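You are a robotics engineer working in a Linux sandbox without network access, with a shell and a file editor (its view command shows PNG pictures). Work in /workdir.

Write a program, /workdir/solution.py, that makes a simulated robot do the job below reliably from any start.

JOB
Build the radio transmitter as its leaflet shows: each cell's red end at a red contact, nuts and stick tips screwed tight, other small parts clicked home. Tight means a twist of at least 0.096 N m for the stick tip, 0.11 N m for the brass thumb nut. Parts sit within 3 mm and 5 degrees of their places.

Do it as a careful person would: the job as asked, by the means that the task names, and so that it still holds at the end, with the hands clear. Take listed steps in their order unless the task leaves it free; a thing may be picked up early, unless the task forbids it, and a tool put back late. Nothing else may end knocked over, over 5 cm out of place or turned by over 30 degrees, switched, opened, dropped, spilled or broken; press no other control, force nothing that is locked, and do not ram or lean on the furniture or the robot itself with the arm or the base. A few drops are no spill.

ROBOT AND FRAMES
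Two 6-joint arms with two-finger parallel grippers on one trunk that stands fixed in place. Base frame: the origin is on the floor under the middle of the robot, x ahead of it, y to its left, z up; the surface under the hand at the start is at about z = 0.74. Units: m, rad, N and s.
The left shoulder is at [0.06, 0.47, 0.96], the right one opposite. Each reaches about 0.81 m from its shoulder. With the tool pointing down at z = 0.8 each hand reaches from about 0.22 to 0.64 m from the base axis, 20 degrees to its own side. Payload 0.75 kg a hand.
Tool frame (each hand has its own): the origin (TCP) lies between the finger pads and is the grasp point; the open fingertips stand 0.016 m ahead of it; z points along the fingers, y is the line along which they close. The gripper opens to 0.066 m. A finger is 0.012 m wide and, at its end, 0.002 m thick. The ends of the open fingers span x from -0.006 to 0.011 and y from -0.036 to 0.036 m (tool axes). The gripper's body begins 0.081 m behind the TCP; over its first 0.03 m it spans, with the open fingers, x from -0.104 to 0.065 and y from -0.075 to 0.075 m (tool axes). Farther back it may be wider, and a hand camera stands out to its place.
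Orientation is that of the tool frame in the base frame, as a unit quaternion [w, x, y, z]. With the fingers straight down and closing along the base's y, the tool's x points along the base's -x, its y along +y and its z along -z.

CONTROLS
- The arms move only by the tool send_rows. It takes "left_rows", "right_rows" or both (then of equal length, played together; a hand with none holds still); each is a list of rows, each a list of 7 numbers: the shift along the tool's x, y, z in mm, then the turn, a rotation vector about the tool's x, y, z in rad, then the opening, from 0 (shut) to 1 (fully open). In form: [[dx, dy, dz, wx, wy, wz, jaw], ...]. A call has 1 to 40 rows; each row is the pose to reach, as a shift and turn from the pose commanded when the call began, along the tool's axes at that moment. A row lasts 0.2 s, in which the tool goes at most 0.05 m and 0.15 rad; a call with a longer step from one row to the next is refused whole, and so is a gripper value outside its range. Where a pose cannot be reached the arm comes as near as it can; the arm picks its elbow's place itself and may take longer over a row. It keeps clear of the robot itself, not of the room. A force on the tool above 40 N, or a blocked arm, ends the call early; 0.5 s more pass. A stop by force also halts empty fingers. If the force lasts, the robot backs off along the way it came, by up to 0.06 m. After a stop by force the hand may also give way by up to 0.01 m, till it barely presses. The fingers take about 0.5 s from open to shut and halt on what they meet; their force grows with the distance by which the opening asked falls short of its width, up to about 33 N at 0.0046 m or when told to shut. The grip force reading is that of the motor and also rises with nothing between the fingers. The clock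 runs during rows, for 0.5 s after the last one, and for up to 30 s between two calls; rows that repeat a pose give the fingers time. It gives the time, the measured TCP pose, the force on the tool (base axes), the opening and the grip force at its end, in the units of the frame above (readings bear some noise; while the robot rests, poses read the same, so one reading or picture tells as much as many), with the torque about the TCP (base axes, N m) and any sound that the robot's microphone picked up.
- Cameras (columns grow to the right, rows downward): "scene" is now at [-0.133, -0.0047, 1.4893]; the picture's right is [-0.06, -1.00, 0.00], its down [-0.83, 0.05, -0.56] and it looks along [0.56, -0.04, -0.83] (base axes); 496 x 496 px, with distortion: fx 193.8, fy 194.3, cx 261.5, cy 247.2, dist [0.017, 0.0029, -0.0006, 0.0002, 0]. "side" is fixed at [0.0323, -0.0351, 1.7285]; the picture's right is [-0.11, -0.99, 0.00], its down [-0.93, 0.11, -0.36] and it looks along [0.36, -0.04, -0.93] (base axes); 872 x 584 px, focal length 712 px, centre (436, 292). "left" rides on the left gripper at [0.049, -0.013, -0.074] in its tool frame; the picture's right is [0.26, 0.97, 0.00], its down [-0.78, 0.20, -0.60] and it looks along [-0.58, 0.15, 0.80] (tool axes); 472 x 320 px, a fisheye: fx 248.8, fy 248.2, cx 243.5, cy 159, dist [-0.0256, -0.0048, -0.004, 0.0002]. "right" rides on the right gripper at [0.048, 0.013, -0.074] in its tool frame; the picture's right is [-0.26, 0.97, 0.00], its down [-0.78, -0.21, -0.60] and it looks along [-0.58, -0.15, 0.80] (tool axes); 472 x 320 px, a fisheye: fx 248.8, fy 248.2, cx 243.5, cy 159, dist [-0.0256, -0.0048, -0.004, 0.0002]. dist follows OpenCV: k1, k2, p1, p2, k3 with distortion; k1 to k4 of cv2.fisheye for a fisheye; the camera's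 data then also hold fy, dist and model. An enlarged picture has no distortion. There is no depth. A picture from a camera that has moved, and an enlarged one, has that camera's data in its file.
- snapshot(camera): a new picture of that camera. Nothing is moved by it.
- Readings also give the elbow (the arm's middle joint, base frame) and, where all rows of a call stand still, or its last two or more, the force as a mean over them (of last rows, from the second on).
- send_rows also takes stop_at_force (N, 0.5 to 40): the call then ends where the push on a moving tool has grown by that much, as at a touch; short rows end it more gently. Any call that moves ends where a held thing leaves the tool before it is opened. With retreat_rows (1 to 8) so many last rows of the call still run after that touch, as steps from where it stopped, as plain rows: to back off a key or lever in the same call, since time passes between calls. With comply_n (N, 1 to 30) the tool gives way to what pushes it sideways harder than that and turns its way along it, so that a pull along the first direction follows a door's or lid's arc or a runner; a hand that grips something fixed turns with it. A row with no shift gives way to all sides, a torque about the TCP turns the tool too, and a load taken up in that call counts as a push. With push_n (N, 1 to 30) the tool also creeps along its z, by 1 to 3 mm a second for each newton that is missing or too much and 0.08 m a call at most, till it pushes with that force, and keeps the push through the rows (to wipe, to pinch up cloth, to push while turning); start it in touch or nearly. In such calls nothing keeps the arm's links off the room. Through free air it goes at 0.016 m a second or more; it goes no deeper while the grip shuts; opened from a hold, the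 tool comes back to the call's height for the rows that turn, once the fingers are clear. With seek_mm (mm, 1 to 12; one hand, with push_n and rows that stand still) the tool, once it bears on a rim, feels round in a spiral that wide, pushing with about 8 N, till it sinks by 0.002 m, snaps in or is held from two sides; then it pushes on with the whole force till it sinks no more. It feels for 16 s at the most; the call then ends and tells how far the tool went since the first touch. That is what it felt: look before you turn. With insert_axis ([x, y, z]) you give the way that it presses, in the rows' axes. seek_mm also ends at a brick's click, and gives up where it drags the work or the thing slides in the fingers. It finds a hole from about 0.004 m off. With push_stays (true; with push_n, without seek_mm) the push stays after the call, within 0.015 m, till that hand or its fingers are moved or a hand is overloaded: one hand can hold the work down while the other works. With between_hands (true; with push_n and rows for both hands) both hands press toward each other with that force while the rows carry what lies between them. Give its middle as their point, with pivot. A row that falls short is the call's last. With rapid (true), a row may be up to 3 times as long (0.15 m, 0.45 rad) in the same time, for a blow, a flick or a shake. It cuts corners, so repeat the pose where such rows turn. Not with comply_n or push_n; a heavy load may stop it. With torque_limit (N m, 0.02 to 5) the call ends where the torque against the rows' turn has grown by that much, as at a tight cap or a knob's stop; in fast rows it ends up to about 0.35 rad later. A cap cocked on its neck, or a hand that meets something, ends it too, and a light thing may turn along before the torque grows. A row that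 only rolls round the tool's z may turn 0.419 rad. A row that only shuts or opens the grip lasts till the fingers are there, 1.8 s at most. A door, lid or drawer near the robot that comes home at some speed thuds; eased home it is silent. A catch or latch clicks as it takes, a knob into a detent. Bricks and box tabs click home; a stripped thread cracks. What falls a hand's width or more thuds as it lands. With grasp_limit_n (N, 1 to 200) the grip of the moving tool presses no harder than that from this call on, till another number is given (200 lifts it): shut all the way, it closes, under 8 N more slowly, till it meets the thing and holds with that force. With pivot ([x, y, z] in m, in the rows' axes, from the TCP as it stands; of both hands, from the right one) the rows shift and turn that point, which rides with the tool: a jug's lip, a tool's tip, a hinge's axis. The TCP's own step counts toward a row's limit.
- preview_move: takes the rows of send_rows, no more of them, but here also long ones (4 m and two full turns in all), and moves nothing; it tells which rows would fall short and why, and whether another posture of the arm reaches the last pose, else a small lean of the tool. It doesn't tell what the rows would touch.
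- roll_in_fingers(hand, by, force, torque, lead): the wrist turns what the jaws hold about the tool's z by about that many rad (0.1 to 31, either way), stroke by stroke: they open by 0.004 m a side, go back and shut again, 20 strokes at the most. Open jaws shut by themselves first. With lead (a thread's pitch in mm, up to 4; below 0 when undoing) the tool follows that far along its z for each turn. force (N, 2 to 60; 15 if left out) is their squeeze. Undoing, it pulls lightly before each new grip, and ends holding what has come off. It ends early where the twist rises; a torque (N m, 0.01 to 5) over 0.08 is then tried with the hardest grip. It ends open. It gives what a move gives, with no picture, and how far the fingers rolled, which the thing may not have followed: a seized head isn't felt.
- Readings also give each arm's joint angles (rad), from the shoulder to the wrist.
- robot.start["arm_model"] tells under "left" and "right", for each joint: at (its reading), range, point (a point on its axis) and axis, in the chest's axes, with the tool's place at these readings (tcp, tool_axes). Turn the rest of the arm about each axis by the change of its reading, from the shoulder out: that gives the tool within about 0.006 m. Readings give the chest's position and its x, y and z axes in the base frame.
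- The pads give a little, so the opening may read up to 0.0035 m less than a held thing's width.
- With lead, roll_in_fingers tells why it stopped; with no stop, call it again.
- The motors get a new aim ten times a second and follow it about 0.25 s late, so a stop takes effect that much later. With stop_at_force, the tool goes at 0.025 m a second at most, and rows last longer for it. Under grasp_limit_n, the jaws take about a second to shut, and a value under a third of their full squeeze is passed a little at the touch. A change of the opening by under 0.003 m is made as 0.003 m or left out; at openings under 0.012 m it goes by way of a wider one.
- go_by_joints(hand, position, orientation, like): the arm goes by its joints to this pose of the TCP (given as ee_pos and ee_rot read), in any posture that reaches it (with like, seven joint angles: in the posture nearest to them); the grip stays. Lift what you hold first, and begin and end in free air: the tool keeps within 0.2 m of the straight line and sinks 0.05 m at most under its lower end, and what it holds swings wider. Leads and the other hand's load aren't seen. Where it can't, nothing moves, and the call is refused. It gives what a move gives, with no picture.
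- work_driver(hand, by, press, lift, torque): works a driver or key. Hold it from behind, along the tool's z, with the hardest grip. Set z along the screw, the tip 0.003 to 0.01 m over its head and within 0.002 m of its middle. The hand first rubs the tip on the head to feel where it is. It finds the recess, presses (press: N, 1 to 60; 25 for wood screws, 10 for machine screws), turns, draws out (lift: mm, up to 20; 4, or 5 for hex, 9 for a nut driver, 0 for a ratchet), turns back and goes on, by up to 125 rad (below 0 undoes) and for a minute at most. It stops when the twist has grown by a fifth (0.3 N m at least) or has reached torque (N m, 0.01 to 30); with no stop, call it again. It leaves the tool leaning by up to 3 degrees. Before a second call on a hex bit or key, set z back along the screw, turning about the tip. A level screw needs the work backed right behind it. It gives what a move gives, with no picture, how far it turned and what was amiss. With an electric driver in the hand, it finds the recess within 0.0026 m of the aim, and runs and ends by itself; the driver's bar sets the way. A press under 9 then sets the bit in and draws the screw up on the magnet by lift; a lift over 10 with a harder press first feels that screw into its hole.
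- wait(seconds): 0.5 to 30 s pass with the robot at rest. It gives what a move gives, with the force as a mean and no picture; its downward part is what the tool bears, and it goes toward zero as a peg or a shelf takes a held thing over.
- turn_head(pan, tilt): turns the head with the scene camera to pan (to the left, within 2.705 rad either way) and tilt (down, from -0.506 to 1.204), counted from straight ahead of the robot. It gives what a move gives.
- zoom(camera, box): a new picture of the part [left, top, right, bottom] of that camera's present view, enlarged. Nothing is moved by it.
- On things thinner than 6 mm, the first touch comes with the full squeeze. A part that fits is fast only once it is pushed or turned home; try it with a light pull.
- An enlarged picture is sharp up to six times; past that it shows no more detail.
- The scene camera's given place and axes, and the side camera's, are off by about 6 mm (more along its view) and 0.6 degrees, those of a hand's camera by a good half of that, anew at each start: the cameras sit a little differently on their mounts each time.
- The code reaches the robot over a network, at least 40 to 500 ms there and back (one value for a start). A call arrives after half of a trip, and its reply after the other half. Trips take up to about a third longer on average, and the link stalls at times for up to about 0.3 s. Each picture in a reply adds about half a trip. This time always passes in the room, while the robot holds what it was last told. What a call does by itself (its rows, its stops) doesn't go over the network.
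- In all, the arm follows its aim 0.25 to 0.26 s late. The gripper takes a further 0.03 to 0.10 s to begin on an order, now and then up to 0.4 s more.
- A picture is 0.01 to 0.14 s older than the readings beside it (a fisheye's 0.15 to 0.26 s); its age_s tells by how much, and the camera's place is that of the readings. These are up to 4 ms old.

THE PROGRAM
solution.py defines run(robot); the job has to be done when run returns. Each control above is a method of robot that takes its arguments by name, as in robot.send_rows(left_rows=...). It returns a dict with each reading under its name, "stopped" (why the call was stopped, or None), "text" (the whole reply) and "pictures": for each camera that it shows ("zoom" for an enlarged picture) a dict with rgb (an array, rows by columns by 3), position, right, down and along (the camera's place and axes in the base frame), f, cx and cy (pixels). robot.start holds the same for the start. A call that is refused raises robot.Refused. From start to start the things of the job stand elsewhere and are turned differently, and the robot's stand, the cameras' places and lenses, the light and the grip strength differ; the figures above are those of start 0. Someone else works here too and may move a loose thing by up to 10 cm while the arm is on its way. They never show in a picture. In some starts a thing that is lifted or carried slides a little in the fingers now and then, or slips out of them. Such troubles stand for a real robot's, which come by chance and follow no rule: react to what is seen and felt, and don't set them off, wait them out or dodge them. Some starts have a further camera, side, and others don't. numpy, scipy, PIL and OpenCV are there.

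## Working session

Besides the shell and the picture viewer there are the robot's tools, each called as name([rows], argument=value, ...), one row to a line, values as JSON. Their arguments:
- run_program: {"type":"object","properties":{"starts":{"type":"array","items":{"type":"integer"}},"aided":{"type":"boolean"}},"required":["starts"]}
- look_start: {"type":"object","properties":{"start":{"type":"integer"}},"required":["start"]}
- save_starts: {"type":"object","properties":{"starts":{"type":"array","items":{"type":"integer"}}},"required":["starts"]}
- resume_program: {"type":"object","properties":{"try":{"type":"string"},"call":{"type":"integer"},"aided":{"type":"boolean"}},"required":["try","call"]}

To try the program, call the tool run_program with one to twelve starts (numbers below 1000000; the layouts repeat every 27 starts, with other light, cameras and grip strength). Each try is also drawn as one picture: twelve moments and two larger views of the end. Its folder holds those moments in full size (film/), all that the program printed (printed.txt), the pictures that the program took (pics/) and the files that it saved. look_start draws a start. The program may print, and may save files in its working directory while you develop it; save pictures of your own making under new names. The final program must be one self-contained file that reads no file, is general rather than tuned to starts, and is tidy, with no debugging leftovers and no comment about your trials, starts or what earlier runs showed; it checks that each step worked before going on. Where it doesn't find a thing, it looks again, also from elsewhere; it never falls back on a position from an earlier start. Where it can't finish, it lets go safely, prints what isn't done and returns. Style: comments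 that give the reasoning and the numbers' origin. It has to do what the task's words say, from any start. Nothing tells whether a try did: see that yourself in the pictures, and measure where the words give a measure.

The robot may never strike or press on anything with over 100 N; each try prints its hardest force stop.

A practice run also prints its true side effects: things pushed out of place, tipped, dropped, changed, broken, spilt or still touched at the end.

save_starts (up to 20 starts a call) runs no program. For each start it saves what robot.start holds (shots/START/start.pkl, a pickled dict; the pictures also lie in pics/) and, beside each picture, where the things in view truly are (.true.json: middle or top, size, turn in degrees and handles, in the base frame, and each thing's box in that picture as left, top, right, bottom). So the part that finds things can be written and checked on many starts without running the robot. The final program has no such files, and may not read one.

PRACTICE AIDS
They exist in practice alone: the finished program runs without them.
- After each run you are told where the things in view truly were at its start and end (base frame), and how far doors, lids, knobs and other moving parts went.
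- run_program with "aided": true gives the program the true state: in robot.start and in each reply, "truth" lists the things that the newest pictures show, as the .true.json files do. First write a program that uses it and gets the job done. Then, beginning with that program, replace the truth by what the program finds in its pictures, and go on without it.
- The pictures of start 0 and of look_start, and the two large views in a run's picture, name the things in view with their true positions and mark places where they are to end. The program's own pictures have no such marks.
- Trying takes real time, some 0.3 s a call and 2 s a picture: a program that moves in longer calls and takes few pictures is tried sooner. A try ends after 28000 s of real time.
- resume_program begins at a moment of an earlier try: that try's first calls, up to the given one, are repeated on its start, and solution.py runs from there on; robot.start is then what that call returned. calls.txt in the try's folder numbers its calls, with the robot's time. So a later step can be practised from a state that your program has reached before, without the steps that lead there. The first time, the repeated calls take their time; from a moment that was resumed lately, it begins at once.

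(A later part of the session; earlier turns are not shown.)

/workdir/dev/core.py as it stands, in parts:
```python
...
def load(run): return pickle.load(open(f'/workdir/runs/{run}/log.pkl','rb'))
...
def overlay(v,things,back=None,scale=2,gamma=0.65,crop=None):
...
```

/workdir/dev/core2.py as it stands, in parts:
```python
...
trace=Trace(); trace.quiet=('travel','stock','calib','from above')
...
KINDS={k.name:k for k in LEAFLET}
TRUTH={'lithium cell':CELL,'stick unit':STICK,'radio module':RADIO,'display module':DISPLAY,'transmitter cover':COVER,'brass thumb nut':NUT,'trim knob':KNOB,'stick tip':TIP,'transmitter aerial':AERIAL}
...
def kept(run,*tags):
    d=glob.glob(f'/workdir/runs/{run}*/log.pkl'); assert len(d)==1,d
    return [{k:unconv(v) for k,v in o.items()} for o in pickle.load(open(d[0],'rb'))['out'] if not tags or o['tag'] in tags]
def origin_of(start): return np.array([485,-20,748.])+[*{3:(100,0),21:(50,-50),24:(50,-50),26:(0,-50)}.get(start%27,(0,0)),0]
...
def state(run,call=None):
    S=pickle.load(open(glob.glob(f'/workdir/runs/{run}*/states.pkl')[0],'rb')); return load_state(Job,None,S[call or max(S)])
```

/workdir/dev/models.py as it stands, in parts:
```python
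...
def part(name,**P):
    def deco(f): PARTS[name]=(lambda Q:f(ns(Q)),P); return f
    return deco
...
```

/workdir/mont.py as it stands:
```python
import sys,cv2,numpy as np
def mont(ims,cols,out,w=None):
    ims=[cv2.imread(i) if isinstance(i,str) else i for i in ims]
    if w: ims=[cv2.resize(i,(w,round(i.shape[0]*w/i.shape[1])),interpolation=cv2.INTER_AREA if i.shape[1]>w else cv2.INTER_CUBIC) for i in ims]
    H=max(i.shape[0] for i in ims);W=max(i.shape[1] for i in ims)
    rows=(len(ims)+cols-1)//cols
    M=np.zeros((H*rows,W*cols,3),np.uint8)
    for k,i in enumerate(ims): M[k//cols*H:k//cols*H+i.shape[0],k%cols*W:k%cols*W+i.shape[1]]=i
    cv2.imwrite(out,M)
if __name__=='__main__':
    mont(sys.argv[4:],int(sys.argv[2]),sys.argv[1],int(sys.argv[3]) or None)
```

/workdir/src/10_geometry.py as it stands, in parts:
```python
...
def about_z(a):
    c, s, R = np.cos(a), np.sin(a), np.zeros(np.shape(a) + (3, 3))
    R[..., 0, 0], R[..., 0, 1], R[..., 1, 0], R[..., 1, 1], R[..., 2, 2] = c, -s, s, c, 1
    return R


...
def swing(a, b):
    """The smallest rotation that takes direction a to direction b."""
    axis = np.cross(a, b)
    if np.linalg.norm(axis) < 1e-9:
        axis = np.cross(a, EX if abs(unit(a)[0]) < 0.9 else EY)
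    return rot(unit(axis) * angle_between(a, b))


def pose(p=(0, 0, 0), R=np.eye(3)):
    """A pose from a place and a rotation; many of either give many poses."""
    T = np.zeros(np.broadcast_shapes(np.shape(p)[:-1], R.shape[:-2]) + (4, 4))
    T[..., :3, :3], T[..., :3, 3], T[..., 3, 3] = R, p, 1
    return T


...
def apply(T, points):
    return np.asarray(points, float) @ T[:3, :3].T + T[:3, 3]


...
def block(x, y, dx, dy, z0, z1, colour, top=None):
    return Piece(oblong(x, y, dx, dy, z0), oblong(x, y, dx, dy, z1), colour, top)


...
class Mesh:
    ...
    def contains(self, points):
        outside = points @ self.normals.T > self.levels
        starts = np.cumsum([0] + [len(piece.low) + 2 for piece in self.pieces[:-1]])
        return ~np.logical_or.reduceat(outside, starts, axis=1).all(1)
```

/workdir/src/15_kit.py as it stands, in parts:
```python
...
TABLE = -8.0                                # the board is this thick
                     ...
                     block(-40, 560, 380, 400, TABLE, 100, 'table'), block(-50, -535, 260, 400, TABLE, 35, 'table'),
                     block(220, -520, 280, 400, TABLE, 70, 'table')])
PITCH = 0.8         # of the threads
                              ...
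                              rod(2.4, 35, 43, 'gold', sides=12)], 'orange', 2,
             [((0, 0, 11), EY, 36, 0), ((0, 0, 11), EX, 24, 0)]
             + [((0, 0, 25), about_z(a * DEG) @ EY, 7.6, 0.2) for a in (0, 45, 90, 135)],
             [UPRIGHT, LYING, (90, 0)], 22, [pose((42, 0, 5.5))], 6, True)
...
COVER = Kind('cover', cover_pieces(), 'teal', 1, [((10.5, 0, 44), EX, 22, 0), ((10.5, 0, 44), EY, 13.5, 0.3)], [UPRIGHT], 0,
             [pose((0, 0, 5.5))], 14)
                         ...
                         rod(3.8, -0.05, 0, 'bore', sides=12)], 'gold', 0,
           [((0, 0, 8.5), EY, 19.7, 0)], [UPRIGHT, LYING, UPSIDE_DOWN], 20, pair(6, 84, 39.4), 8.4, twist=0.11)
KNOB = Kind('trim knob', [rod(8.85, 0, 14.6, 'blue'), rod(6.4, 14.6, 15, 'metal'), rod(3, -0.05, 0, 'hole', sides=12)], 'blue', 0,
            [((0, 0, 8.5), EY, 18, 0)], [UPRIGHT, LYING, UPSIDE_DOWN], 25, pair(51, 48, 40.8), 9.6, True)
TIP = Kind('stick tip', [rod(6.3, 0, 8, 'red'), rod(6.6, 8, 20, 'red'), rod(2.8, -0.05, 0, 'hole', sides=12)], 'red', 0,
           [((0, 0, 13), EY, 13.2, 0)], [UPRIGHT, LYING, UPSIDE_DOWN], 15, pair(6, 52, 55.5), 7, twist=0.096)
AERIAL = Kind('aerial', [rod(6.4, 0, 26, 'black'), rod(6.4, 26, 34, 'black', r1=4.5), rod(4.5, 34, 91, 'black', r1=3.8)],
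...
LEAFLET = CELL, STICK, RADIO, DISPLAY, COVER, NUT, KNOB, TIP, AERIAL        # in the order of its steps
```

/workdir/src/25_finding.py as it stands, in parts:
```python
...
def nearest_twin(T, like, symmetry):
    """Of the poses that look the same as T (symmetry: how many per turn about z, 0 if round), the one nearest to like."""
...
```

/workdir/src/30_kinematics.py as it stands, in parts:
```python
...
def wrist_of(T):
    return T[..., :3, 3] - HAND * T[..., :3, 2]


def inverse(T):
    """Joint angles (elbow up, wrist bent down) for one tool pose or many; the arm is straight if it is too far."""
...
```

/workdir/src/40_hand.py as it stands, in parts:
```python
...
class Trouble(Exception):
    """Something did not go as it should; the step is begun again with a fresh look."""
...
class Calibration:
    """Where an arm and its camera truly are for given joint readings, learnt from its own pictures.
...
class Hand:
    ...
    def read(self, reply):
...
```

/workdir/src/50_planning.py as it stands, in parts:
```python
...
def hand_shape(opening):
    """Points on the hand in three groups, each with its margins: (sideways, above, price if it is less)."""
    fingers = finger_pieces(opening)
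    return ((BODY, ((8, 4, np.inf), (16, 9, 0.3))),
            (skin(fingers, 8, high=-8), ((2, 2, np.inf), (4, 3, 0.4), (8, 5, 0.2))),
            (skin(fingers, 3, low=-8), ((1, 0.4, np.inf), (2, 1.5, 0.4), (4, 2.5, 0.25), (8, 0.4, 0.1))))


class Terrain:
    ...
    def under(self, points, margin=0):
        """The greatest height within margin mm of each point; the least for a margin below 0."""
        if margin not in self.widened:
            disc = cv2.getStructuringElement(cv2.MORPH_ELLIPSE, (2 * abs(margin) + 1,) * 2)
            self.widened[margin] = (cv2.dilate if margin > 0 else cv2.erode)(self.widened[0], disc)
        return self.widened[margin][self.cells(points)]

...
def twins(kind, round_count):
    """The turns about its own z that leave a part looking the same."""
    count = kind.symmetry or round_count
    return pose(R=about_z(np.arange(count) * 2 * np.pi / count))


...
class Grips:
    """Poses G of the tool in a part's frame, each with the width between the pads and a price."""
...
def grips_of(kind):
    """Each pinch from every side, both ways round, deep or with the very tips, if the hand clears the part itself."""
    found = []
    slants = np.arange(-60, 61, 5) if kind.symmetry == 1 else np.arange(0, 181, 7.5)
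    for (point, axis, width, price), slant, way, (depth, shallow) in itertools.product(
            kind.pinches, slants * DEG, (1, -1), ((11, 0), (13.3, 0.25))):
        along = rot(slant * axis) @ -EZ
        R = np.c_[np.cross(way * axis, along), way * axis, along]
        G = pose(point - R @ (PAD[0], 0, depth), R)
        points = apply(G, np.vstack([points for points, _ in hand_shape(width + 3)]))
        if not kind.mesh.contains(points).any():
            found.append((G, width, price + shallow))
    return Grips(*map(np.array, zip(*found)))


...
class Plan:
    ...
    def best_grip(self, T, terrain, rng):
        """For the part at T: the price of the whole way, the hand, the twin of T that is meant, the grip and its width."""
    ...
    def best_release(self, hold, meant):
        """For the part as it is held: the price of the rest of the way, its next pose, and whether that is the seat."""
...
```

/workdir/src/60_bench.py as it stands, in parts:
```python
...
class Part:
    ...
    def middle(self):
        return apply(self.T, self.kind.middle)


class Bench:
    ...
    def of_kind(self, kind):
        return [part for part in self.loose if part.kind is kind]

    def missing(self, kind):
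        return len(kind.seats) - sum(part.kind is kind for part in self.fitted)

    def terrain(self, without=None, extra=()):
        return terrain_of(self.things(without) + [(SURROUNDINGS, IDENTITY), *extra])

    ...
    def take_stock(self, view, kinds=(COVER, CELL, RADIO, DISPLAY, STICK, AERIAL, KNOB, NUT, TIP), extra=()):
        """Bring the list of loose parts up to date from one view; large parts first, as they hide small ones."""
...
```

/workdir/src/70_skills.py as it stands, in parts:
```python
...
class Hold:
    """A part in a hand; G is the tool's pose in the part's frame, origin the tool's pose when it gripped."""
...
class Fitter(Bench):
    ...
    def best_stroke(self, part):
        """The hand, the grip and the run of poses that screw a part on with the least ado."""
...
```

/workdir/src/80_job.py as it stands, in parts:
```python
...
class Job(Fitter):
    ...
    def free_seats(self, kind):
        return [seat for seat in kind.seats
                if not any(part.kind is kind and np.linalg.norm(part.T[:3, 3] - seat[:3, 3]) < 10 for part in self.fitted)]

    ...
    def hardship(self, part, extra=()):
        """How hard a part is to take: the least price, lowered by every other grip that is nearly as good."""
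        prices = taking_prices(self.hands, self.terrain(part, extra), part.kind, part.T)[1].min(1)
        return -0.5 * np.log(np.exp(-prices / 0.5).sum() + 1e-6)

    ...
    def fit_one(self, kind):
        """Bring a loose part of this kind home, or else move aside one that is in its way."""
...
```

```bash
cd /workdir && cat > /tmp/lay.py <<'E'
import json,glob,numpy as np
S={'lithium cell':'C','stick unit':'S','radio module':'R','display module':'D','transmitter cover':'V','brass thumb nut':'N','trim knob':'K','stick tip':'T','transmitter aerial':'A'}
for s in list(range(27))+[27,30,48,53,100,1001]:
    seen={}
    for f in sorted(glob.glob(f'/workdir/shots/{s}/pics/*.true.json')):
        for t in json.load(open(f))['things']:
            seen[(t['name'],tuple(t['centre']))]=t
    o=np.array([485,-20,748.])+[*{3:(100,0),21:(50,-50),24:(50,-50),26:(0,-50)}.get(s%27,(0,0)),0]
    out=[]
    for (n,c),t in sorted(seen.items(),key=lambda k:list(S).index(k[0][0]) if k[0][0] in S else 99):
        if n in S:
            p=1000*np.array(c)-o
            out.append('%s(%d,%d%s)'%(S[n],p[0],p[1],'' if t['tilt']==0 else ',t%d'%t['tilt']))
    print(s,' '.join(out))
E
python3 /tmp/lay.py
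```

```text
0 C(-148,134) C(-113,279) S(11,-253) S(81,-192) R(102,-84,t90) D(-212,-110,t48) V(25,205) N(-188,-283) N(-115,-245) K(99,66) K(42,-136) T(-136,-137,t90) T(-165,-195) A(-50,-255)
1 C(-199,225) C(-154,107) S(110,-50) S(107,-268) R(28,-127,t90) D(-128,-199) V(25,205) N(-145,-279) N(-10,-267) K(109,-117) K(86,-200) T(-165,-150) T(-54,-169,t90) A(-50,-255)
2 C(-178,159) C(-92,269,t133) S(4,-231) S(151,-269,t17) R(38,-161,t90) D(-210,-70) V(25,205) N(-209,-213,t20) N(-100,-254) K(-125,-211) K(-122,130) T(-163,-120,t90) T(-165,-195) A(-50,-255)
3 C(-173,149) C(-157,274) S(95,-165) S(95,-247) R(-42,-322) D(-122,144) V(25,205) N(-152,-273) N(-105,-284) K(-186,-154) K(46,-227) T(-187,-104,t90) T(-133,-175,t90) A(-50,-255)
4 C(-145,117) C(-125,215) S(107,-129) S(95,-247) R(102,46,t90) D(31,-207) V(-6,225) N(-174,-268) N(-4,-266) K(-60,-123) K(-222,-120,t90) T(-191,-161,t90) T(-123,-227,t90) A(-50,-255)
5 C(-163,135) C(-125,215) S(-118,-118) S(108,-274) R(49,-181,t90) D(-192,-19) V(25,205) N(-177,-250) N(-12,-227) K(-175,89) K(-175,-121) T(-64,-121,t90) T(-197,-185,t90) A(-50,-255)
6 C(-199,174) C(-149,65) S(110,-87) S(108,-164) R(-207,-88,t89) D(55,-286) V(38,207) N(-94,-285) N(-4,-221) K(-197,60) K(110,-252) T(-117,-110,t90) T(-100,-165,t90) A(-50,-255)
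7 C(-179,139) C(-148,224) S(-39,-146) S(103,-256) R(-48,-214,t90) D(97,11) V(25,205) N(-185,-267) N(-43,-291) K(-220,-51,t90) K(25,-214) T(-190,-136,t90) T(-185,-212,t90) A(-50,-255)
8 C(-169,239,t22) C(-120,124) S(111,-95) S(122,-274) R(15,-253,t90) D(-48,-163) V(25,205) N(-89,-275) N(-43,-216) K(63,-249) K(-156,41) T(-177,-115,t90) T(-120,-164,t90) A(-50,-255)
9 C(-194,225) C(-104,158) S(11,-257) S(132,-263) R(-9,-138,t90) D(-107,-193) V(25,205) N(-193,-238) N(-127,-278) K(-173,45) K(118,-150) T(-167,-128,t90) T(-165,-195) A(-50,-255)
10 C(-166,81) C(-111,145) S(104,-257) S(-5,-160) R(-205,-69,t90) D(-82,-163) V(25,205) N(-151,-286) N(-115,-245) K(-194,-15) K(29,-284) T(-145,-161,t90) T(-165,-195) A(-50,-255)
11 C(-202,203,t15) C(-136,283) S(61,-151) S(129,-255) R(-162,-234,t90) D(-91,-169) V(15,187) N(-130,-280) N(-115,-245) K(-189,13) K(-160,-114) T(-193,-120,t90) T(-165,-195) A(-50,-255)
12 C(-198,159) C(-125,215) S(-76,-144) S(30,-258) R(-167,11,t90) D(115,95) V(25,205) N(-197,-232) N(-134,-282) K(-183,100) K(36,-200) T(-210,-66,t66) T(-165,-195) A(-50,-255)
13 C(-170,215) C(-139,137) S(71,-142) S(-18,-197) R(-207,-140,t79) D(107,30) V(25,205) N(-195,-290) N(-80,-200) K(-175,104) K(21,-138) T(-210,-92,t90) T(-145,-131,t90) A(-50,-255)
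14 C(-170,215) C(-116,272) S(111,-69) S(95,-247) R(87,-146,t90) D(-157,123) V(25,205) N(-209,-234,t22) N(-124,-286) K(-149,-115) K(-218,61,t90) T(-183,-68,t90) T(-165,-195) A(-50,-255)
15 C(-198,157) C(-125,215) S(113,-109) S(95,-247) R(24,-208,t90) D(-198,37) V(25,205) N(-84,-280) N(-65,-223) K(-198,-75) K(113,-161) T(-117,-150,t90) T(-198,-175,t90) A(-50,-255)
16 C(-155,288) C(-123,140) S(109,-132) S(66,-239) R(-138,-279,t90) D(102,-2) V(25,205) N(-209,-281,t22) N(-54,-193) K(-120,-179) K(-17,-243) T(-190,-91,t90) T(-187,-122,t90) A(-50,-255)
17 C(-219,302,t158) C(-138,158) S(66,-181) S(110,-89) R(-118,-134,t90) D(22,-276) V(25,205) N(-191,-281) N(-89,-261) K(-165,56) K(-9,-147) T(-192,-86,t90) T(-159,-223,t90) A(-50,-255)
18 C(-192,262) C(-140,144) S(-88,-153) S(23,-257) R(-157,-113,t90) D(4,-122) V(25,205) N(-194,-296) N(-83,-231) K(102,-25) K(-182,0) T(-165,-150) T(-189,-188,t90) A(-50,-255)
19 C(-170,215) C(-125,215) S(95,-165) S(-52,-168) R(-221,-132,t97) D(-196,117) V(25,205) N(-171,-281) N(-112,-276) K(111,67) K(14,-268) T(-148,-104,t90) T(-192,-182,t90) A(-50,-255)
20 C(-170,215) C(-144,127) S(-28,-157) S(155,-254,t15) R(42,-146,t90) D(-199,-86) V(25,205) N(-120,-262) N(-15,-238) K(-169,-235) K(-210,5,t31) T(-150,-169,t90) T(-221,-240,t90) A(-50,-255)
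21 C(-204,170,t14) C(-143,132) S(33,-201) S(136,-258) R(97,-28,t90) D(-172,-29) V(25,205) N(-227,-229,t180) N(-82,-217) K(-14,-277) K(-210,-142) T(-187,-90,t90) T(-165,-195) A(-50,-255)
22 C(-166,282) C(-129,151) S(95,-165) S(89,-266) R(22,-190,t90) D(-151,50) V(25,205) N(-186,-287) N(-137,-277) K(-103,-202) K(-13,-262) T(-172,-113,t90) T(-165,-195) A(-50,-255)
23 C(-195,173) C(-117,136) S(56,-143) S(49,-271) R(-5,-134,t90) D(-64,-194) V(25,205) N(-165,-245) N(-121,-292) K(-209,-8) K(-193,-42) T(-165,-150) T(-191,-174,t90) A(-50,-255)
24 C(-197,177) C(-142,142) S(73,-136) S(135,-270) R(-145,50,t90) D(-82,-196) V(25,205) N(-175,-229) N(-102,-278) K(-15,-288) K(18,-215) T(-159,-122,t90) T(-165,-195) A(-50,-255)
25 C(-170,215) C(-153,90) S(59,-135) S(116,-229) R(114,-45,t90) D(-146,-248) V(-13,201) N(-213,-229,t90) N(-95,-250) K(-198,151) K(13,-262) T(-209,-155,t90) T(-165,-195) A(-50,-255)
26 C(-189,90) C(-125,215) S(21,-188) S(151,-275,t15) R(-2,-255,t90) D(-174,-132) V(13,206) N(-191,-225) N(-82,-252) K(-183,-77) K(-219,-30,t90) T(-207,-170,t57) T(-165,-195) A(-50,-255)
27 C(-148,134) C(-113,279) S(11,-253) S(81,-192) R(102,-84,t90) D(-212,-110,t48) V(25,205) N(-188,-283) N(-115,-245) K(99,66) K(42,-136) T(-136,-137,t90) T(-165,-195) A(-50,-255)
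30 C(-173,149) C(-157,274) S(95,-165) S(95,-247) R(-42,-322) D(-122,144) V(25,205) N(-152,-273) N(-105,-284) K(-186,-154) K(46,-227) T(-187,-104,t90) T(-133,-175,t90) A(-50,-255)
48 C(-204,170,t14) C(-143,132) S(33,-201) S(136,-258) R(97,-28,t90) D(-172,-29) V(25,205) N(-227,-229,t180) N(-82,-217) K(-14,-277) K(-210,-142) T(-187,-90,t90) T(-165,-195) A(-50,-255)
53 C(-189,90) C(-125,215) S(21,-188) S(151,-275,t15) R(-2,-255,t90) D(-174,-132) V(13,206) N(-191,-225) N(-82,-252) K(-183,-77) K(-219,-30,t90) T(-207,-170,t57) T(-165,-195) A(-50,-255)
100 C(-170,215) C(-125,215) S(95,-165) S(-52,-168) R(-221,-132,t97) D(-196,117) V(25,205) N(-171,-281) N(-112,-276) K(111,67) K(14,-268) T(-148,-104,t90) T(-192,-182,t90) A(-50,-255)
1001 C(-178,159) C(-92,269,t133) S(4,-231) S(151,-269,t17) R(38,-161,t90) D(-210,-70) V(25,205) N(-209,-213,t20) N(-100,-254) K(-125,-211) K(-122,130) T(-163,-120,t90) T(-165,-195) A(-50,-255)
```

```bash
cd /workdir && python3 dev/sum.py 038 | cut -c1-260
```

```text
# 038_start108
115 cell: L1.2 14N [0.4 0.5 1°]
182 cell: L1.9 rest R0.8 11N [0.5 0.8 1°]
288 unit: R1.5 [0.4 0.5 0°]
358 unit: R2.4 rest L1.4 [0.4 0.4 0°]
461 modul: !!471 the radio module is not where it seemed to be@measure;
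480 modul: R3.4 rest R1.2 20N [0.2 0.2 0°]
585 displ: m3 m4 !!599 the display is not where it seemed to be@measure;
607 displ: !!660 the display is not where it seemed to be@measure;
668 displ: !!760 no display is to be seen@search;
769 displ: !!776 the right arm was stopped: out of reach@play;
786 displ: m3 m4 R3.4 slid@823 rim1 14N [0.2 -0.5 1°]
877 cover: L3.3 rest
920 cover: L1.6 [0.3 0.1 0°]
1017 nut: R0.2 [0.7 4.7 0°] str43/0° !!1084 the thumb nut has moved@approach;
1091 nut: [0.8 5.3 1°] str43/0° !!1105 the thumb nut has moved@approach;
1112 nut: [0.9 4.8 0°] str43/0° tw79:0.24 [0.3 0.5 1°]
1357 nut: R1.5 rest L0.6 [0.5 4.7 0°] str19/22° tw153:0.29 [0.2 -0.2 1°]
2017 knob: R0.5 11N [0.6 0.7 1°]
2092 knob: R1.5 rest L0.5 14N [0.4 -0.1 0°]
2201 tip: R0.3 [0.3 2.1 1°] str23/22° tw36:0.03 [0.8 0.6 1°] str25/13° tw67:0.17 [0.4 0.0 1°]
2593 tip: R4.2 [0.3 2.7 1°] str21/22° tw106:0.21 [0.7 -0.1 2°]
2974 aeria: R1.0 17N [0.4 0.4 0°]
# 038_start110
111 cell: L1.5 11N [0.4 0.7 1°]
181 cell: L3.7 rest R0.8 <stopped in row 5 right hand@239> !!239 the right arm was stopped: stopped in row 5 right hand : the held thing left the tool; the commanded pose is now the measured one@play;
248 cell: R0.9 14N [0.2 -0.1 0°]
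316 unit: R1.4 <heard: thud@342> <stopped in row 4 right hand@342> !!342 the right arm was stopped: stopped in row 4 right hand : the held thing left the tool; the commanded pose is now the measured one@play;
351 unit: R1.4 [0.6 0.4 0°]
421 unit: !!432 there is no way to take the stick unit@carry;
   (x17)
# 038_start112
113 cell: L1.3 !!125 the cell has moved@approach;
134 cell: R1.0 14N [0.7 0.6 1°]
208 cell: L1.7 11N [0.4 0.5 0°]
273 unit: R1.6 [0.1 0.5 0°]
344 unit: R2.4 rest slid@367 rest L1.5 [0.4 0.3 0°]
443 modul: !!450 there is no way to take the radio module@carry;
   (x13)
# 038_start113
123 cell: L1.1 11N [0.5 0.6 0°]
191 cell: L2.0 rest R0.8 11N [0.4 0.2 2°]
298 unit: R1.1 [0.5 0.4 0°]
366 unit: R2.7 rest L1.5 [0.4 0.5 0°]
477 modul: R3.1 20N [0.2 0.2 0°]
544 displ: m3 R0.3 !!560 the display has moved@approach;
   (x1)
593 displ: R0.5 !!604 the display has moved@approach;
612 displ: m3 R0.4 !!627 the display has moved@approach;
635 displ: m3 R0.5 slid@667 rim5 14N [0.5 0.6 2°]
716 cover: L1.5 [0.4 0.1 0°]
799 nut: R0.2 [0.2 4.8 0°] str43/0° tw80:0.20 [0.4 0.4 1°]
1102 nut: R2.1 rest L1.0 [0.1 4.8 0°] str18/22° tw152:0.24 [0.4 0.3 1°]
1778 knob: R0.4 11N [0.2 -0.0 1°]
1838 knob: L1.4 14N [0.2 0.1 0°]
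1898 tip: R4.6 rest L2.9 rest R0.3 [0.1 2.0 1°] str26/13° tw35:0.03 [0.3 0.1 1°] str44/0° tw57:0.17 [0.3 0.1 1°]
2291 tip: !!2300 there is no way to take the stick tip@carry;
   (x18)
```

```bash
cd /workdir && cat > /tmp/f1.py <<'E'
exec(open('/workdir/dev/core2.py').read())
ims=[]
for run,call in (('038_start110',421),('038_start112',443),('038_start113',2291)):
    K=[k for k in kept(run,'overview') if k['call']<=call][-1]
    ims.append(overlay(K['view'],K['things'][1:],scale=1))
    J=state(run,call)
    print(run,'case',J.case[:2,3],np.degrees(np.arctan2(J.case[1,0],J.case[0,0])))
    for p in J.loose: print('  ',p.kind.name,p.middle.round(),p.T[:3,2].round(2), 'hard %.1f'%J.hardship(p))
mont(ims,1,'/tmp/m.png',1000)
E
python3 /tmp/f1.py
```

```text
038_start110 case [-1.2  -1.01] 0.2711092262349803
   cover [ 25. 205.  25.] [ 0. -0.  1.] hard -1.9
   radio module [  38. -161.   12.] [-1.   -0.07 -0.  ] hard -1.5
   display [-210.  -70.    2.] [ 0. -0.  1.] hard -1.8
   stick unit [ 151. -269.   27.] [0.25 0.01 0.97] hard 6.9
   aerial [ -50. -255.   46.] [ 0. -0.  1.] hard -1.4
   trim knob [-122.  130.    7.] [-0.  0.  1.] hard -1.4
   trim knob [-125. -211.    8.] [-0.  0.  1.] hard -1.3
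   thumb nut [-100. -254.    6.] [ 0. -0.  1.] hard -1.3
   thumb nut [-210. -214.    6.] [-0.42  0.91  0.05] hard -0.8
   stick tip [-165. -195.   10.] [-0.  0.  1.] hard -1.2
   stick tip [-164. -120.    7.] [-0.31 -0.95 -0.  ] hard -0.8
038_start112 case [-1.31 -0.52] 0.05776955388693386
   cover [ -6. 225.  25.] [ 0. -0.  1.] hard -2.0
   radio module [101.  46.  12.] [-0.95 -0.3  -0.  ] hard 6.9
   display [  31. -207.    9.] [-0.  0.  1.] hard -1.6
   aerial [ -50. -255.   45.] [-0.  0.  1.] hard -1.4
   trim knob [ -60. -123.    8.] [-0.  0.  1.] hard -1.3
   trim knob [-222. -120.    1.] [-1.   -0.01  0.  ] hard -1.3
   thumb nut [-174. -268.    6.] [ 0. -0.  1.] hard -1.3
   thumb nut [  -4. -266.    6.] [ 0.02 -0.01  1.  ] hard -1.2
   stick tip [-123. -227.    7.] [-0.86  0.51 -0.  ] hard -1.0
   stick tip [-192. -161.    7.] [0.83 0.56 0.  ] hard -0.7
038_start113 case [ -9.34 -15.77] -7.208502179770265
   aerial [ -50. -255.   46.] [-0. -0.  1.] hard -1.4
   stick tip [ -65. -121.    7.] [-0.91 -0.42  0.  ] hard 6.9
```

View /tmp/m.png

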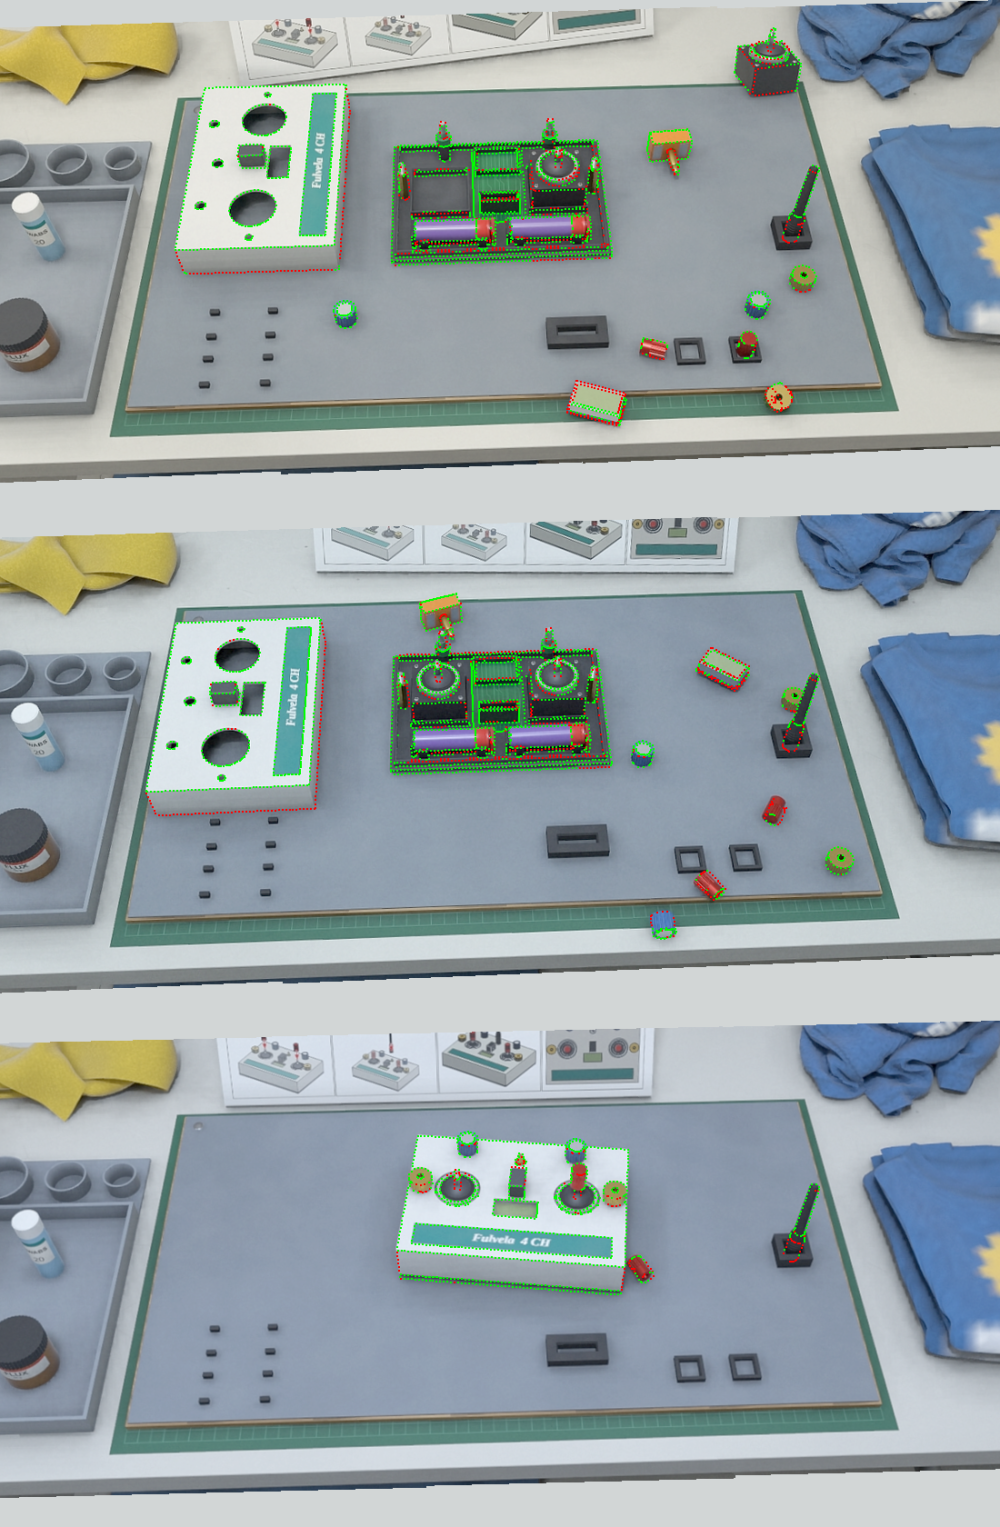

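```bash
cd /workdir && cat dev/t_stock.py dev/t_parts.py; ls runs | sed 's/_start.*//' | uniq -c | awk '$1>1' | tr '\n' ';'; python3 - <<'E'
import json,glob
S={'lithium cell','stick unit','radio module','display module','transmitter cover','brass thumb nut','trim knob','stick tip','transmitter aerial'}
for s in (0,2,4,20):
    seen={}
    for f in sorted(glob.glob(f'/workdir/shots/{s}/pics/*.true.json')):
        for t in json.load(open(f))['things']:
            if t['name'] not in S: seen[(t['name'],tuple(t['centre']))]=t
    print(s,[(t['name'],[round(1000*a-b) for a,b in zip(t['centre'],(485,-20,748))],[round(1000*a) for a in t['size']],t['yaw']) for t in seen.values()])
E
```

```text
exec(open('/workdir/dev/core2.py').read())
trace.quiet=('stock','sharpened') if len(sys.argv)>3 else ('sharpened',)
ims=[]
for run in sys.argv[2:]:
    o=kept(run,'overview')[0]; B=Bench.__new__(Bench); B.case=IDENTITY; B.fitted=[]; B.loose=[]; t0=time.time(); B.take_stock(o['view']); txt=''
    truth=kept(run,'measure')[0]['truth']+o['truth']
    for p in B.loose:
        c=[(np.linalg.norm(np.array(t['centre'])*1000-o['o']-p.middle),t['tilt']) for t in o['truth'] if TRUTH.get(t['name']) is p.kind]
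        if c:
            d,tl=min(c); my=np.arccos(p.T[2,2])/DEG
            if d>3 or (abs(my-tl)>15 and p.kind is not CELL): txt+=' %s d%.0f t%d/%d;'%(p.kind.name,d,my,tl)
    print(run,len(B.loose),'%.0fs'%(time.time()-t0),txt)
    ims.append(overlay(o['view'],B.things()[2:],scale=1)[30:530,60:1060])
if len(ims)%2: ims.append(ims[0]*0)
cv2.imwrite(sys.argv[1],cv2.resize(np.vstack([np.hstack(ims[i:i+2]) for i in range(0,len(ims),2)]),None,fx=0.85,fy=0.85,interpolation=cv2.INTER_AREA))
exec(open('/workdir/dev/core2.py').read())
D=pickle.load(open('/workdir/dev/parts.pkl','rb'))
for i,d in enumerate(D):
    if not any(n in d['kind'] for n in sys.argv[1].split(',')): continue
    kind=KINDS[d['kind']]; things=[(named()[n],T) for n,T in d['things'] if n]
    shots=[Shot(v,Drawing(v,things)) for v in map(vload,d['views'])]
    out=[]
    for n in (2,3):
        T,s,l=pose_from(kind,shots[:n],terrain_of(things[:2]),shifted(d['T'],[2,-2,0]))
        out.append('%.2f/%.2f t%d'%(s,l,np.arccos(T[2,2])/DEG))
    print(i,d['kind'][-4:],*out,'(%d)'%d['t']['tilt'],end=' | ')
      3 006;      2 013;     10 026;      8 028;      4 038;0 [('grey project board', [-30, 0, 2], [600, 340, 20], -90.0), ('transmitter case', [0, 0, 25], [190, 132, 51], -90.0)]
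2 [('folded club t-shirt', [-55, -448, 23], [215, 244, 21], -89.0), ('folded club t-shirt', [-47, -443, 2], [215, 244, 21], -91.0)]
4 [('grey project board', [-30, 0, 2], [600, 340, 20], -90.0), ('transmitter case', [0, 0, 25], [190, 132, 51], -90.0)]
20 [('grey project board', [-30, 0, 2], [600, 340, 20], -90.0), ('transmitter case', [0, 0, 25], [190, 132, 51], -90.0)]
```

```bash
cd /workdir && ls runs | grep -E '^02[68]' | tr '\n' ' '; cat > /tmp/f2.py <<'E'
exec(open('/workdir/dev/core2.py').read())
import json
def truth(s):
    seen={}
    for f in sorted(glob.glob(f'/workdir/shots/{s}/pics/*.true.json')):
        for t in json.load(open(f))['things']:
            if t['name'] in TRUTH: seen[(t['name'],tuple(t['centre']))]=t
    return list(seen.values())
for run,s in (('038_start108',0),('038_start110',2),('038_start112',4),('038_start113',5)):
    S=pickle.load(open(glob.glob(f'/workdir/runs/{run}*/states.pkl')[0],'rb')); J=state(run,min(S))
    for p in J.loose:
        t=min(truth(s),key=lambda t:np.linalg.norm(np.array(t['centre'])*1000-origin_of(s)-p.middle))
        if t['tilt'] or p.kind.symmetry: print(s,p.kind.name[:7],t['yaw'],t['tilt'],'x',np.degrees(np.arctan2(p.T[1,0],p.T[0,0])).round(),p.T[2,0].round(1),'y',np.degrees(np.arctan2(p.T[1,1],p.T[0,1])).round(),p.T[2,1].round(1),'z',np.degrees(np.arctan2(p.T[1,2],p.T[0,2])).round(),p.T[2,2].round(1))
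E
python3 /tmp/f2.py
```

```text
026_start29 026_start39 026_start40 026_start44 026_start47 026_start48 026_start52 026_start53 026_start54 026_start57 028_start102 028_start106 028_start107 028_start81 028_start83 028_start84 028_start93 028_start98 0 cover 0.0 0 x 90.0 0.0 y 180.0 0.0 z -59.0 1.0
0 radio m -40.0 90 x -92.0 -1.0 y -41.0 0.0 z -131.0 0.0
0 display 31.0 48 x 116.0 -0.0 y -154.0 -0.0 z 168.0 1.0
0 stick u -136.0 0 x -135.0 0.0 y -45.0 -0.0 z -20.0 1.0
0 stick u -177.0 0 x 93.0 -0.0 y -177.0 0.0 z 35.0 1.0
0 stick t 111.0 90 x 111.0 -1.0 y -69.0 -0.2 z -159.0 -0.0
2 cover 0.0 0 x 90.0 0.0 y 180.0 0.0 z -33.0 1.0
2 cell 117.0 133 x -152.0 -0.9 y -153.0 0.5 z 117.0 -0.0
2 radio m -85.0 90 x 18.0 -1.0 y -85.0 -0.0 z -175.0 -0.0
2 display 72.0 0 x 162.0 0.0 y -108.0 -0.0 z -33.0 1.0
2 stick u -31.0 0 x -121.0 -0.0 y -31.0 -0.0 z -44.0 1.0
2 stick u 9.0 17 x 99.0 0.0 y -170.0 0.2 z 3.0 1.0
2 thumb n 134.0 20 x -155.0 -0.1 y -128.0 1.0 z 115.0 0.0
2 stick t 161.0 90 x 162.0 -1.0 y -18.0 -0.1 z -108.0 -0.0
4 cover 1.0 0 x 91.0 0.0 y -179.0 0.0 z -15.0 1.0
4 radio m -72.0 90 x -6.0 -1.0 y -72.0 0.0 z -162.0 -0.0
4 display 53.0 0 x 142.0 -0.0 y -128.0 0.0 z 87.0 1.0
4 stick u -94.0 0 x -94.0 0.0 y -4.0 -0.0 z 67.0 1.0
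4 stick u 18.0 0 x -72.0 0.0 y 18.0 -0.0 z 105.0 1.0
4 trim kn -90.0 90 x -89.0 -1.0 y -89.0 0.2 z -179.0 0.0
4 stick t 149.0 90 x -28.0 -1.0 y -120.0 -0.0 z 150.0 -0.0
4 stick t 35.0 90 x 39.0 -1.0 y 124.0 0.0 z 34.0 0.0
5 cover 0.0 0 x 90.0 0.0 y 180.0 0.0 z -80.0 1.0
5 radio m -3.0 90 x 52.0 -1.0 y -4.0 0.0 z -94.0 -0.0
5 display 89.0 0 x 0.0 -0.0 y 90.0 -0.0 z 5.0 1.0
5 stick u 115.0 0 x 114.0 -0.0 y -156.0 0.0 z 59.0 1.0
5 stick u -87.0 0 x -177.0 0.0 y -87.0 0.0 z 65.0 1.0
5 stick t 28.0 90 x 115.0 -1.0 y -65.0 -0.0 z -155.0 0.0
5 stick t -176.0 90 x 90.0 -1.0 y -90.0 -0.2 z 180.0 -0.0
```

```bash
cd /workdir && python3 - <<'E'
import re
p='src/15_kit.py'; s=open(p).read()
s=s.replace("""[((0, 0, 11), EY, 36, 0), ((0, 0, 11), EX, 24, 0)]
             + [((0, 0, 25)""","""[((0, 0, 11), EY, 36, 0), ((0, 0, 11), EX, 24, 0), ((0, 12, 8), EZ, 16, 0.5)]
             + [((0, 0, 25)""")
s=s.replace("[((0, 0, 8.5), EY, 19.7, 0)]","[((0, 0, 8.5), EY, 19.7, 0), ((0, 0, 6.5), EZ, 13, 0.5)]")
s=s.replace("[((0, 0, 8.5), EY, 18, 0)]","[((0, 0, 8.5), EY, 18, 0), ((0, 0, 7.5), EZ, 15, 0.5)]")
s=s.replace("[((0, 0, 13), EY, 13.2, 0)]","[((0, 0, 13), EY, 13.2, 0), ((0, 0, 10), EZ, 20, 0.5)]")
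s=s.replace("block(220, -520, 280, 400, TABLE, 70, 'table')","block(220, -520, 280, 400, TABLE, 45, 'table')")
open(p,'w').write(s)
p='src/50_planning.py'; s=open(p).read()
old=s[s.index("    found = []\n    slants ="):s.index("    return Grips(*map")]
new='''    found = []
    for point, axis, width, price in kind.pinches:
        first, slants = -EZ, np.arange(-60, 61, 5) if kind is COVER else np.arange(0, 181, 7.5)
        if axis is EZ:      # end to end, which serves only to get a lying part out of a tight place
            first, slants = -EY, np.arange(-90, 91, 7.5) if kind.symmetry else np.zeros(1)
        for slant, way, (depth, shallow) in itertools.product(slants * DEG, (1, -1), ((11, 0), (13.3, 0.25))):
            along = rot(slant * axis) @ first
            R = np.c_[np.cross(way * axis, along), way * axis, along]
            G = pose(point - R @ (PAD[0], 0, depth), R)
            if not kind.mesh.contains(apply(G, np.vstack([points for points, _ in hand_shape(width + 3)]))).any():
                found.append((G, width, price + shallow))
'''
s=s.replace(old,new); open(p,'w').write(s)
E
cat > dev/t_plan.py <<'E'
# offline planner walk-through on stored panoramas
exec(open('/workdir/dev/core2.py').read())
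trace.quiet=('stock','sharpened','options','stroke','case prices')
def scenes():
    f='/workdir/dev/scenes.pkl'; D=pickle.load(open(f,'rb')) if os.path.exists(f) else {}
    for d in sorted(glob.glob('/workdir/runs/0*_start*/log.pkl')):
        r=d.split('/')[-2]; s=int(r.split('start')[1])%27
        if s in D or int(r[:3])<26: continue
        o=kept(r,'overview')
        if not o: continue
        B=Bench.__new__(Bench); B.case=IDENTITY; B.fitted=[]; B.loose=[]; B.refuted=[]; B.take_stock(o[0]['view'])
        D[s]=[(p.kind.name,p.T) for p in B.loose]; pickle.dump(D,open(f,'wb'))
    return D
class H:
    def __init__(s,side,o): s.side=side; s.model=Calibration(side,pose(SHOULDERS[side]-o))
class Sim(Job):
    def __init__(s,lay,parts,case=IDENTITY):
        s.hands=[H(k,origin_of(lay)) for k in SHOULDERS]; s.rng=np.random.default_rng(0); s.case=case; s.fitted=[]; s.refuted=[]
        s.loose=[Part(KINDS[n],T) for n,T in parts]; s.txt=''
    def overview(s): pass
    def search(s,kind): raise Trouble('unseen')
    def carry(s,part,plan):
        price,hand,T,G,w=plan.best_grip(part.T,s.terrain(part),s.rng)
        s.txt+=' %s%s%.1f'%(part.kind.name.split()[-1][:3] if plan.least==np.inf else '',hand.side[0].upper(),price)
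        if not np.isfinite(price): raise Trouble('no way')
        pr,T,seat=plan.best_release(Hold(hand,part.kind,G,w,None),G)
        if seat: s.txt+='/%d°'%np.degrees(np.arccos(-(T@G)[2,2]))
        elif 0.5<T[2,2]<0.99: T=pose(T[:3,3]*(1,1,0),swing(T[:3,2],EZ)@T[:3,:3])
        part.T=T
        return part,hand,seat
    def finish(s,part,hand,seat):
        if part.kind.twist:
            h,G,poses=s.best_stroke(part); s.txt+=' str%d/%d°'%(len(poses),np.degrees(np.arccos(-G[2,2])))
        s.loose.remove(part); s.fitted.append(Part(part.kind,seat)); return True
    def go(s):
        for kind in LEAFLET:
            s.txt+=' |'+kind.name.split()[-1][:3]
            for _ in range(5):
                if s.missing(kind):
                    try: s.fit_one(kind)
                    except Trouble as e:
                        s.txt+=' !!'+str(e)[:12]; seat=s.free_seats(kind)[0]; s.fitted.append(Part(kind,seat))
                        if s.of_kind(kind): s.loose.remove(max(s.of_kind(kind),key=s.hardship))
        return s.txt
trace.mark=lambda *a:None
if __name__=='__main__':
    D=scenes()
    for lay in [int(a) for a in sys.argv[1:]] or sorted(D):
        t0=time.time(); print(lay,Sim(lay,D[lay]).go(),'%.0fs'%(time.time()-t0),flush=True)
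E
time python3 dev/t_plan.py
```

```text
0  |cel L1.1/7° R1.6/17° |uni R1.5/22° R2.4 L1.6/22° |mod R3.2 R1.3/29° |dis R0.2/22° |cov knoL3.7 L1.6/35° |nut R0.1/7° str22/7° R1.5 L0.7/7° str19/22° |kno R0.7/22° L1.1/29° |tip R0.5/14° str22/22° R3.8 L0.5/22° str17/29° |aer R1.2/29° 76s
1  |cel L1.1/7° L2.4 R0.8/7° |uni R2.5/45° R2.6 L1.5/22° |mod R4.3 R2.7/37° |dis R0.3/22° |cov L1.6/35° |nut R0.2/7° str22/7° R1.7 L0.7/7° str19/22° |kno R0.7/22° R2.9/37° |tip R0.6/14° str22/22° R3.6 L0.4/22° str17/29° |aer R1.2/29° 88s
2  |cel L1.3/7° L3.2 R0.8/7° |uni R1.5/22° R4.2 L3.0 L1.4/22° |mod R2.7/37° |dis R0.5/22° |cov L1.7/35° |nut R0.2/7° str22/7° R2.5 L0.6/7° str19/22° |kno R0.8/22° L1.2/29° |tip R0.6/14° str22/22° R4.8 L3.1 L0.6/22° str17/29° |aer R1.2/29° 84s
3  |cel L3.0/24° L3.6 R2.2/24° |uni R4.0/45° uniLinf !!no way |mod modLinf !!no way |dis disLinf !!no way |cov Linf !!no way |nut R1.3/29° str13/29° R3.0 L1.6/29° str11/37° |kno R3.1/37° R6.3 L4.5/45° |tip R3.2/45° str13/37° R5.7 L3.2/45° str11/45° |aer R4.6/45° 43s
4  |cel L1.3/7° L3.0 R0.8/7° |uni R1.5/22° R2.8 L1.2/29° |mod Linf !!no way |dis R1.1/14° |cov L1.7/40° |nut R0.1/7° str22/7° R1.6 L0.6/7° str19/22° |kno R0.7/22° R3.6 L2.6/45° |tip R3.1 R0.4/14° str22/22° R3.5 L0.5/22° str17/29° |aer R1.1/29° 74s
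5  |cel L1.1/7° L2.0 R0.8/7° |uni R1.1/29° R2.8 L1.5/22° |mod R2.7/37° |dis R0.5/22° |cov L1.7/40° |nut R0.2/7° str22/7° R1.6 L0.6/7° str19/22° |kno R0.7/22° L1.0/29° |tip R3.7 R0.3/14° str22/22° R4.7 L3.1/45° str17/29° |aer R1.3/29° 89s
Still running in the background as job /tmp/bash_jobs.1000/fc8d8d1a0c94 (pid 6387).
```

```bash
cd /workdir && cat > /tmp/f3.py <<'E'
exec(open('/workdir/dev/core2.py').read())
def why(J,part,n=8):
    kind=part.kind; T=part.T; terrain=J.terrain(part); g=grips_of(kind)
    if not kind.symmetry: T=nearest_twin(T, pose(R=swing(EZ, T[:3, 2]) @ about_z(np.arctan2(T[1, 2], T[0, 2]))), 0)
    poses=T@twins(kind,36); out=[]
    for P in poses:
        for G,w in zip(g.G,g.width):
            t=P@G
            if t[2,2]>-0.35 or abs(t[2,1])>0.8: continue
            clear=[]
            for pts,m in hand_shape(round(w+5)):
                W=apply(t,pts); clear.append((W[:,2]-terrain.under(W,m[0][0])).min()-m[0][1])
            for h in J.hands:
                own=inv(h.model.base)@t; q=inverse(own); r=np.linalg.norm(wrist_of(own))
                out.append((max(r-590,0)+max(-min(clear),0)+50*(abs(q[5])>2.85),h.side,w,round(r),round(np.degrees(np.arccos(-t[2,2]))),round(t[2,1],2),np.round(clear),q[3:].round(1)))
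    for o in sorted(out,key=lambda o:o[0])[:n]: print('  %.1f'%o[0],*o[1:])
if __name__=='__main__':
  for run,call,name in (('038_start110',421,'stick unit'),('038_start112',443,'radio module'),('038_start113',2291,'stick tip')):
    J=state(run,call); p=J.of_kind(KINDS[name])[0]; print(name,J.hardship(p)); why(J,p,6)
E
python3 /tmp/f3.py
```

```text
stick unit 0.041997176
  0.0 right 46 574 8 0.03 [56.  9. 20.] [0.  1.1 0.1]
  0.0 right 46 573 8 0.03 [59. 11. 22.] [0.  1.1 0.1]
  0.0 right 46 546 16 0.03 [53.  1. 21.] [-0.   0.9  0.2]
  0.9 right 46 547 16 0.03 [51. -1. 19.] [-0.   0.9  0.2]
  1.7 right 46 520 23 0.03 [47. -2. 20.] [-0.1  0.6  0.2]
  3.8 right 46 521 23 0.03 [45. -4. 18.] [-0.1  0.6  0.2]
radio module 6.9077554
  13.8 left 7.6 533 47 0.71 [-14.   0.   3.] [-0.8  0.2  2.8]
  14.8 left 7.6 525 49 0.71 [-15.  -2.   2.] [-0.4  0.1  2.4]
  15.4 left 7.6 535 47 0.71 [-15.   1.   1.] [-0.8  0.3  2.8]
  16.3 left 7.6 527 49 0.71 [-16.  -3.   1.] [-0.4  0.1  2.3]
  19.5 left 7.6 536 47 -0.71 [-19.   4.   3.] [-0.8  0.3 -0.3]
  21.1 left 7.6 538 47 -0.71 [-21.   2.   1.] [-0.8  0.3 -0.3]
stick tip 2.3846142
  0.0 right 20.0 465 40 0.0 [ 2. 18.  1.] [ 0.9  1.  -2.1]
  0.5 right 13.2 370 31 -0.17 [21. 13. -0.] [-0.5  0.  -2.3]
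  0.7 right 13.2 375 31 0.17 [32. -1. -1.] [-0.3  0.1  0.6]
  0.8 right 13.2 350 39 -0.17 [ 6. 13. -1.] [-2.7  0.2 -0. ]
  1.2 right 20.0 465 40 0.0 [ 1. 17. -1.] [ 0.9  1.  -2.1]
  1.3 right 13.2 409 25 -0.34 [43. 17. -1.] [0.7 0.5 2.8]
```

```bash
cd /workdir && cat /tmp/bash_jobs.1000/fc8d8d1a0c94/stdout | tail -n +7; sed -i 's/def why(J,part,n=8):/def why(J,part,n=8,W0=None):/; s/            t=P@G$/            t=P@G\n            if W0 and w!=W0: continue/' /tmp/f3.py; cat > /tmp/f4.py <<'E'
__name__='x'; exec(open('/tmp/f3.py').read())
J=state('038_start112',443); p=J.of_kind(RADIO)[0]; print(np.unique(grips_of(RADIO).width,return_counts=True))
why(J,p,5,16); why(J,p,5,36)
E
python3 /tmp/f4.py
```

```text
12  |cel L1.1/7° Linf !!no way |uni R1.2/29° R3.0 L1.6/22° |mod R3.0/45° |dis Linf !!no way |cov L1.6/35° |nut R0.1/7° str22/7° R1.6 L0.6/7° str19/22° |kno R0.9/22° L1.1/29° |tip R0.8/7° str22/22° R5.2 L3.1/45° str17/29° |aer R1.3/29° 81s
(array([ 7.6, 16. , 24. , 36. ]), array([194, 100, 100, 100]))
  230.0 left 16.0 595 30 -0.0 [-225.   26.    7.] [-0.4  1.  -2.3]
  230.3 left 16.0 583 38 0.0 [-230.   25.    6.] [-0.6  0.8  1. ]
  231.1 left 16.0 600 30 0.0 [-221.   28.    6.] [-0.4  1.   0.8]
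  232.1 left 16.0 584 38 0.0 [-232.   23.    4.] [-0.6  0.8  1. ]
  233.0 left 16.0 596 30 -0.0 [-227.   24.    5.] [-0.4  1.  -2.3]
  47.7 right 36.0 620 38 0.0 [-18.  13.   6.] [-0.4  1.  -2.5]
  50.1 right 36.0 604 45 0.0 [-36.   1.   6.] [-0.6  0.8 -2.3]
  50.9 right 36.0 621 38 0.0 [-20.  11.   5.] [-0.4  1.  -2.5]
  53.2 right 36.0 605 45 0.0 [-38.  -1.   4.] [-0.5  0.8 -2.3]
  55.7 right 36.0 591 53 0.0 [-55.  -6.   6.] [-0.9  0.6 -2. ]
```

```bash
cd /workdir && for s in 0 1 2 3 4 5 6 7 8 9 10 11 12 13 14 15 16 17 18 19 20 21 22 23 24 25 26; do [ -f shots/$s/pics/000_side.png ] && echo -n "$s "; done; python3 - <<'E'
import cv2,numpy as np
a=cv2.imread('/workdir/shots/0/pics/000_side.png'); b=cv2.imread('/workdir/shots/0/pics/000_scene.png')
b=cv2.resize(b[130:290,140:380],None,fx=872/240,fy=872/240,interpolation=cv2.INTER_CUBIC)
cv2.imwrite('/tmp/m.png',np.vstack([a[:420],b[:420]]))
E
```

```text
0 1 2 3 4 5 6 7 8 9 10 11 12 13 14 15 16 17 18 19 20 21 22 23 24 25 26 
```

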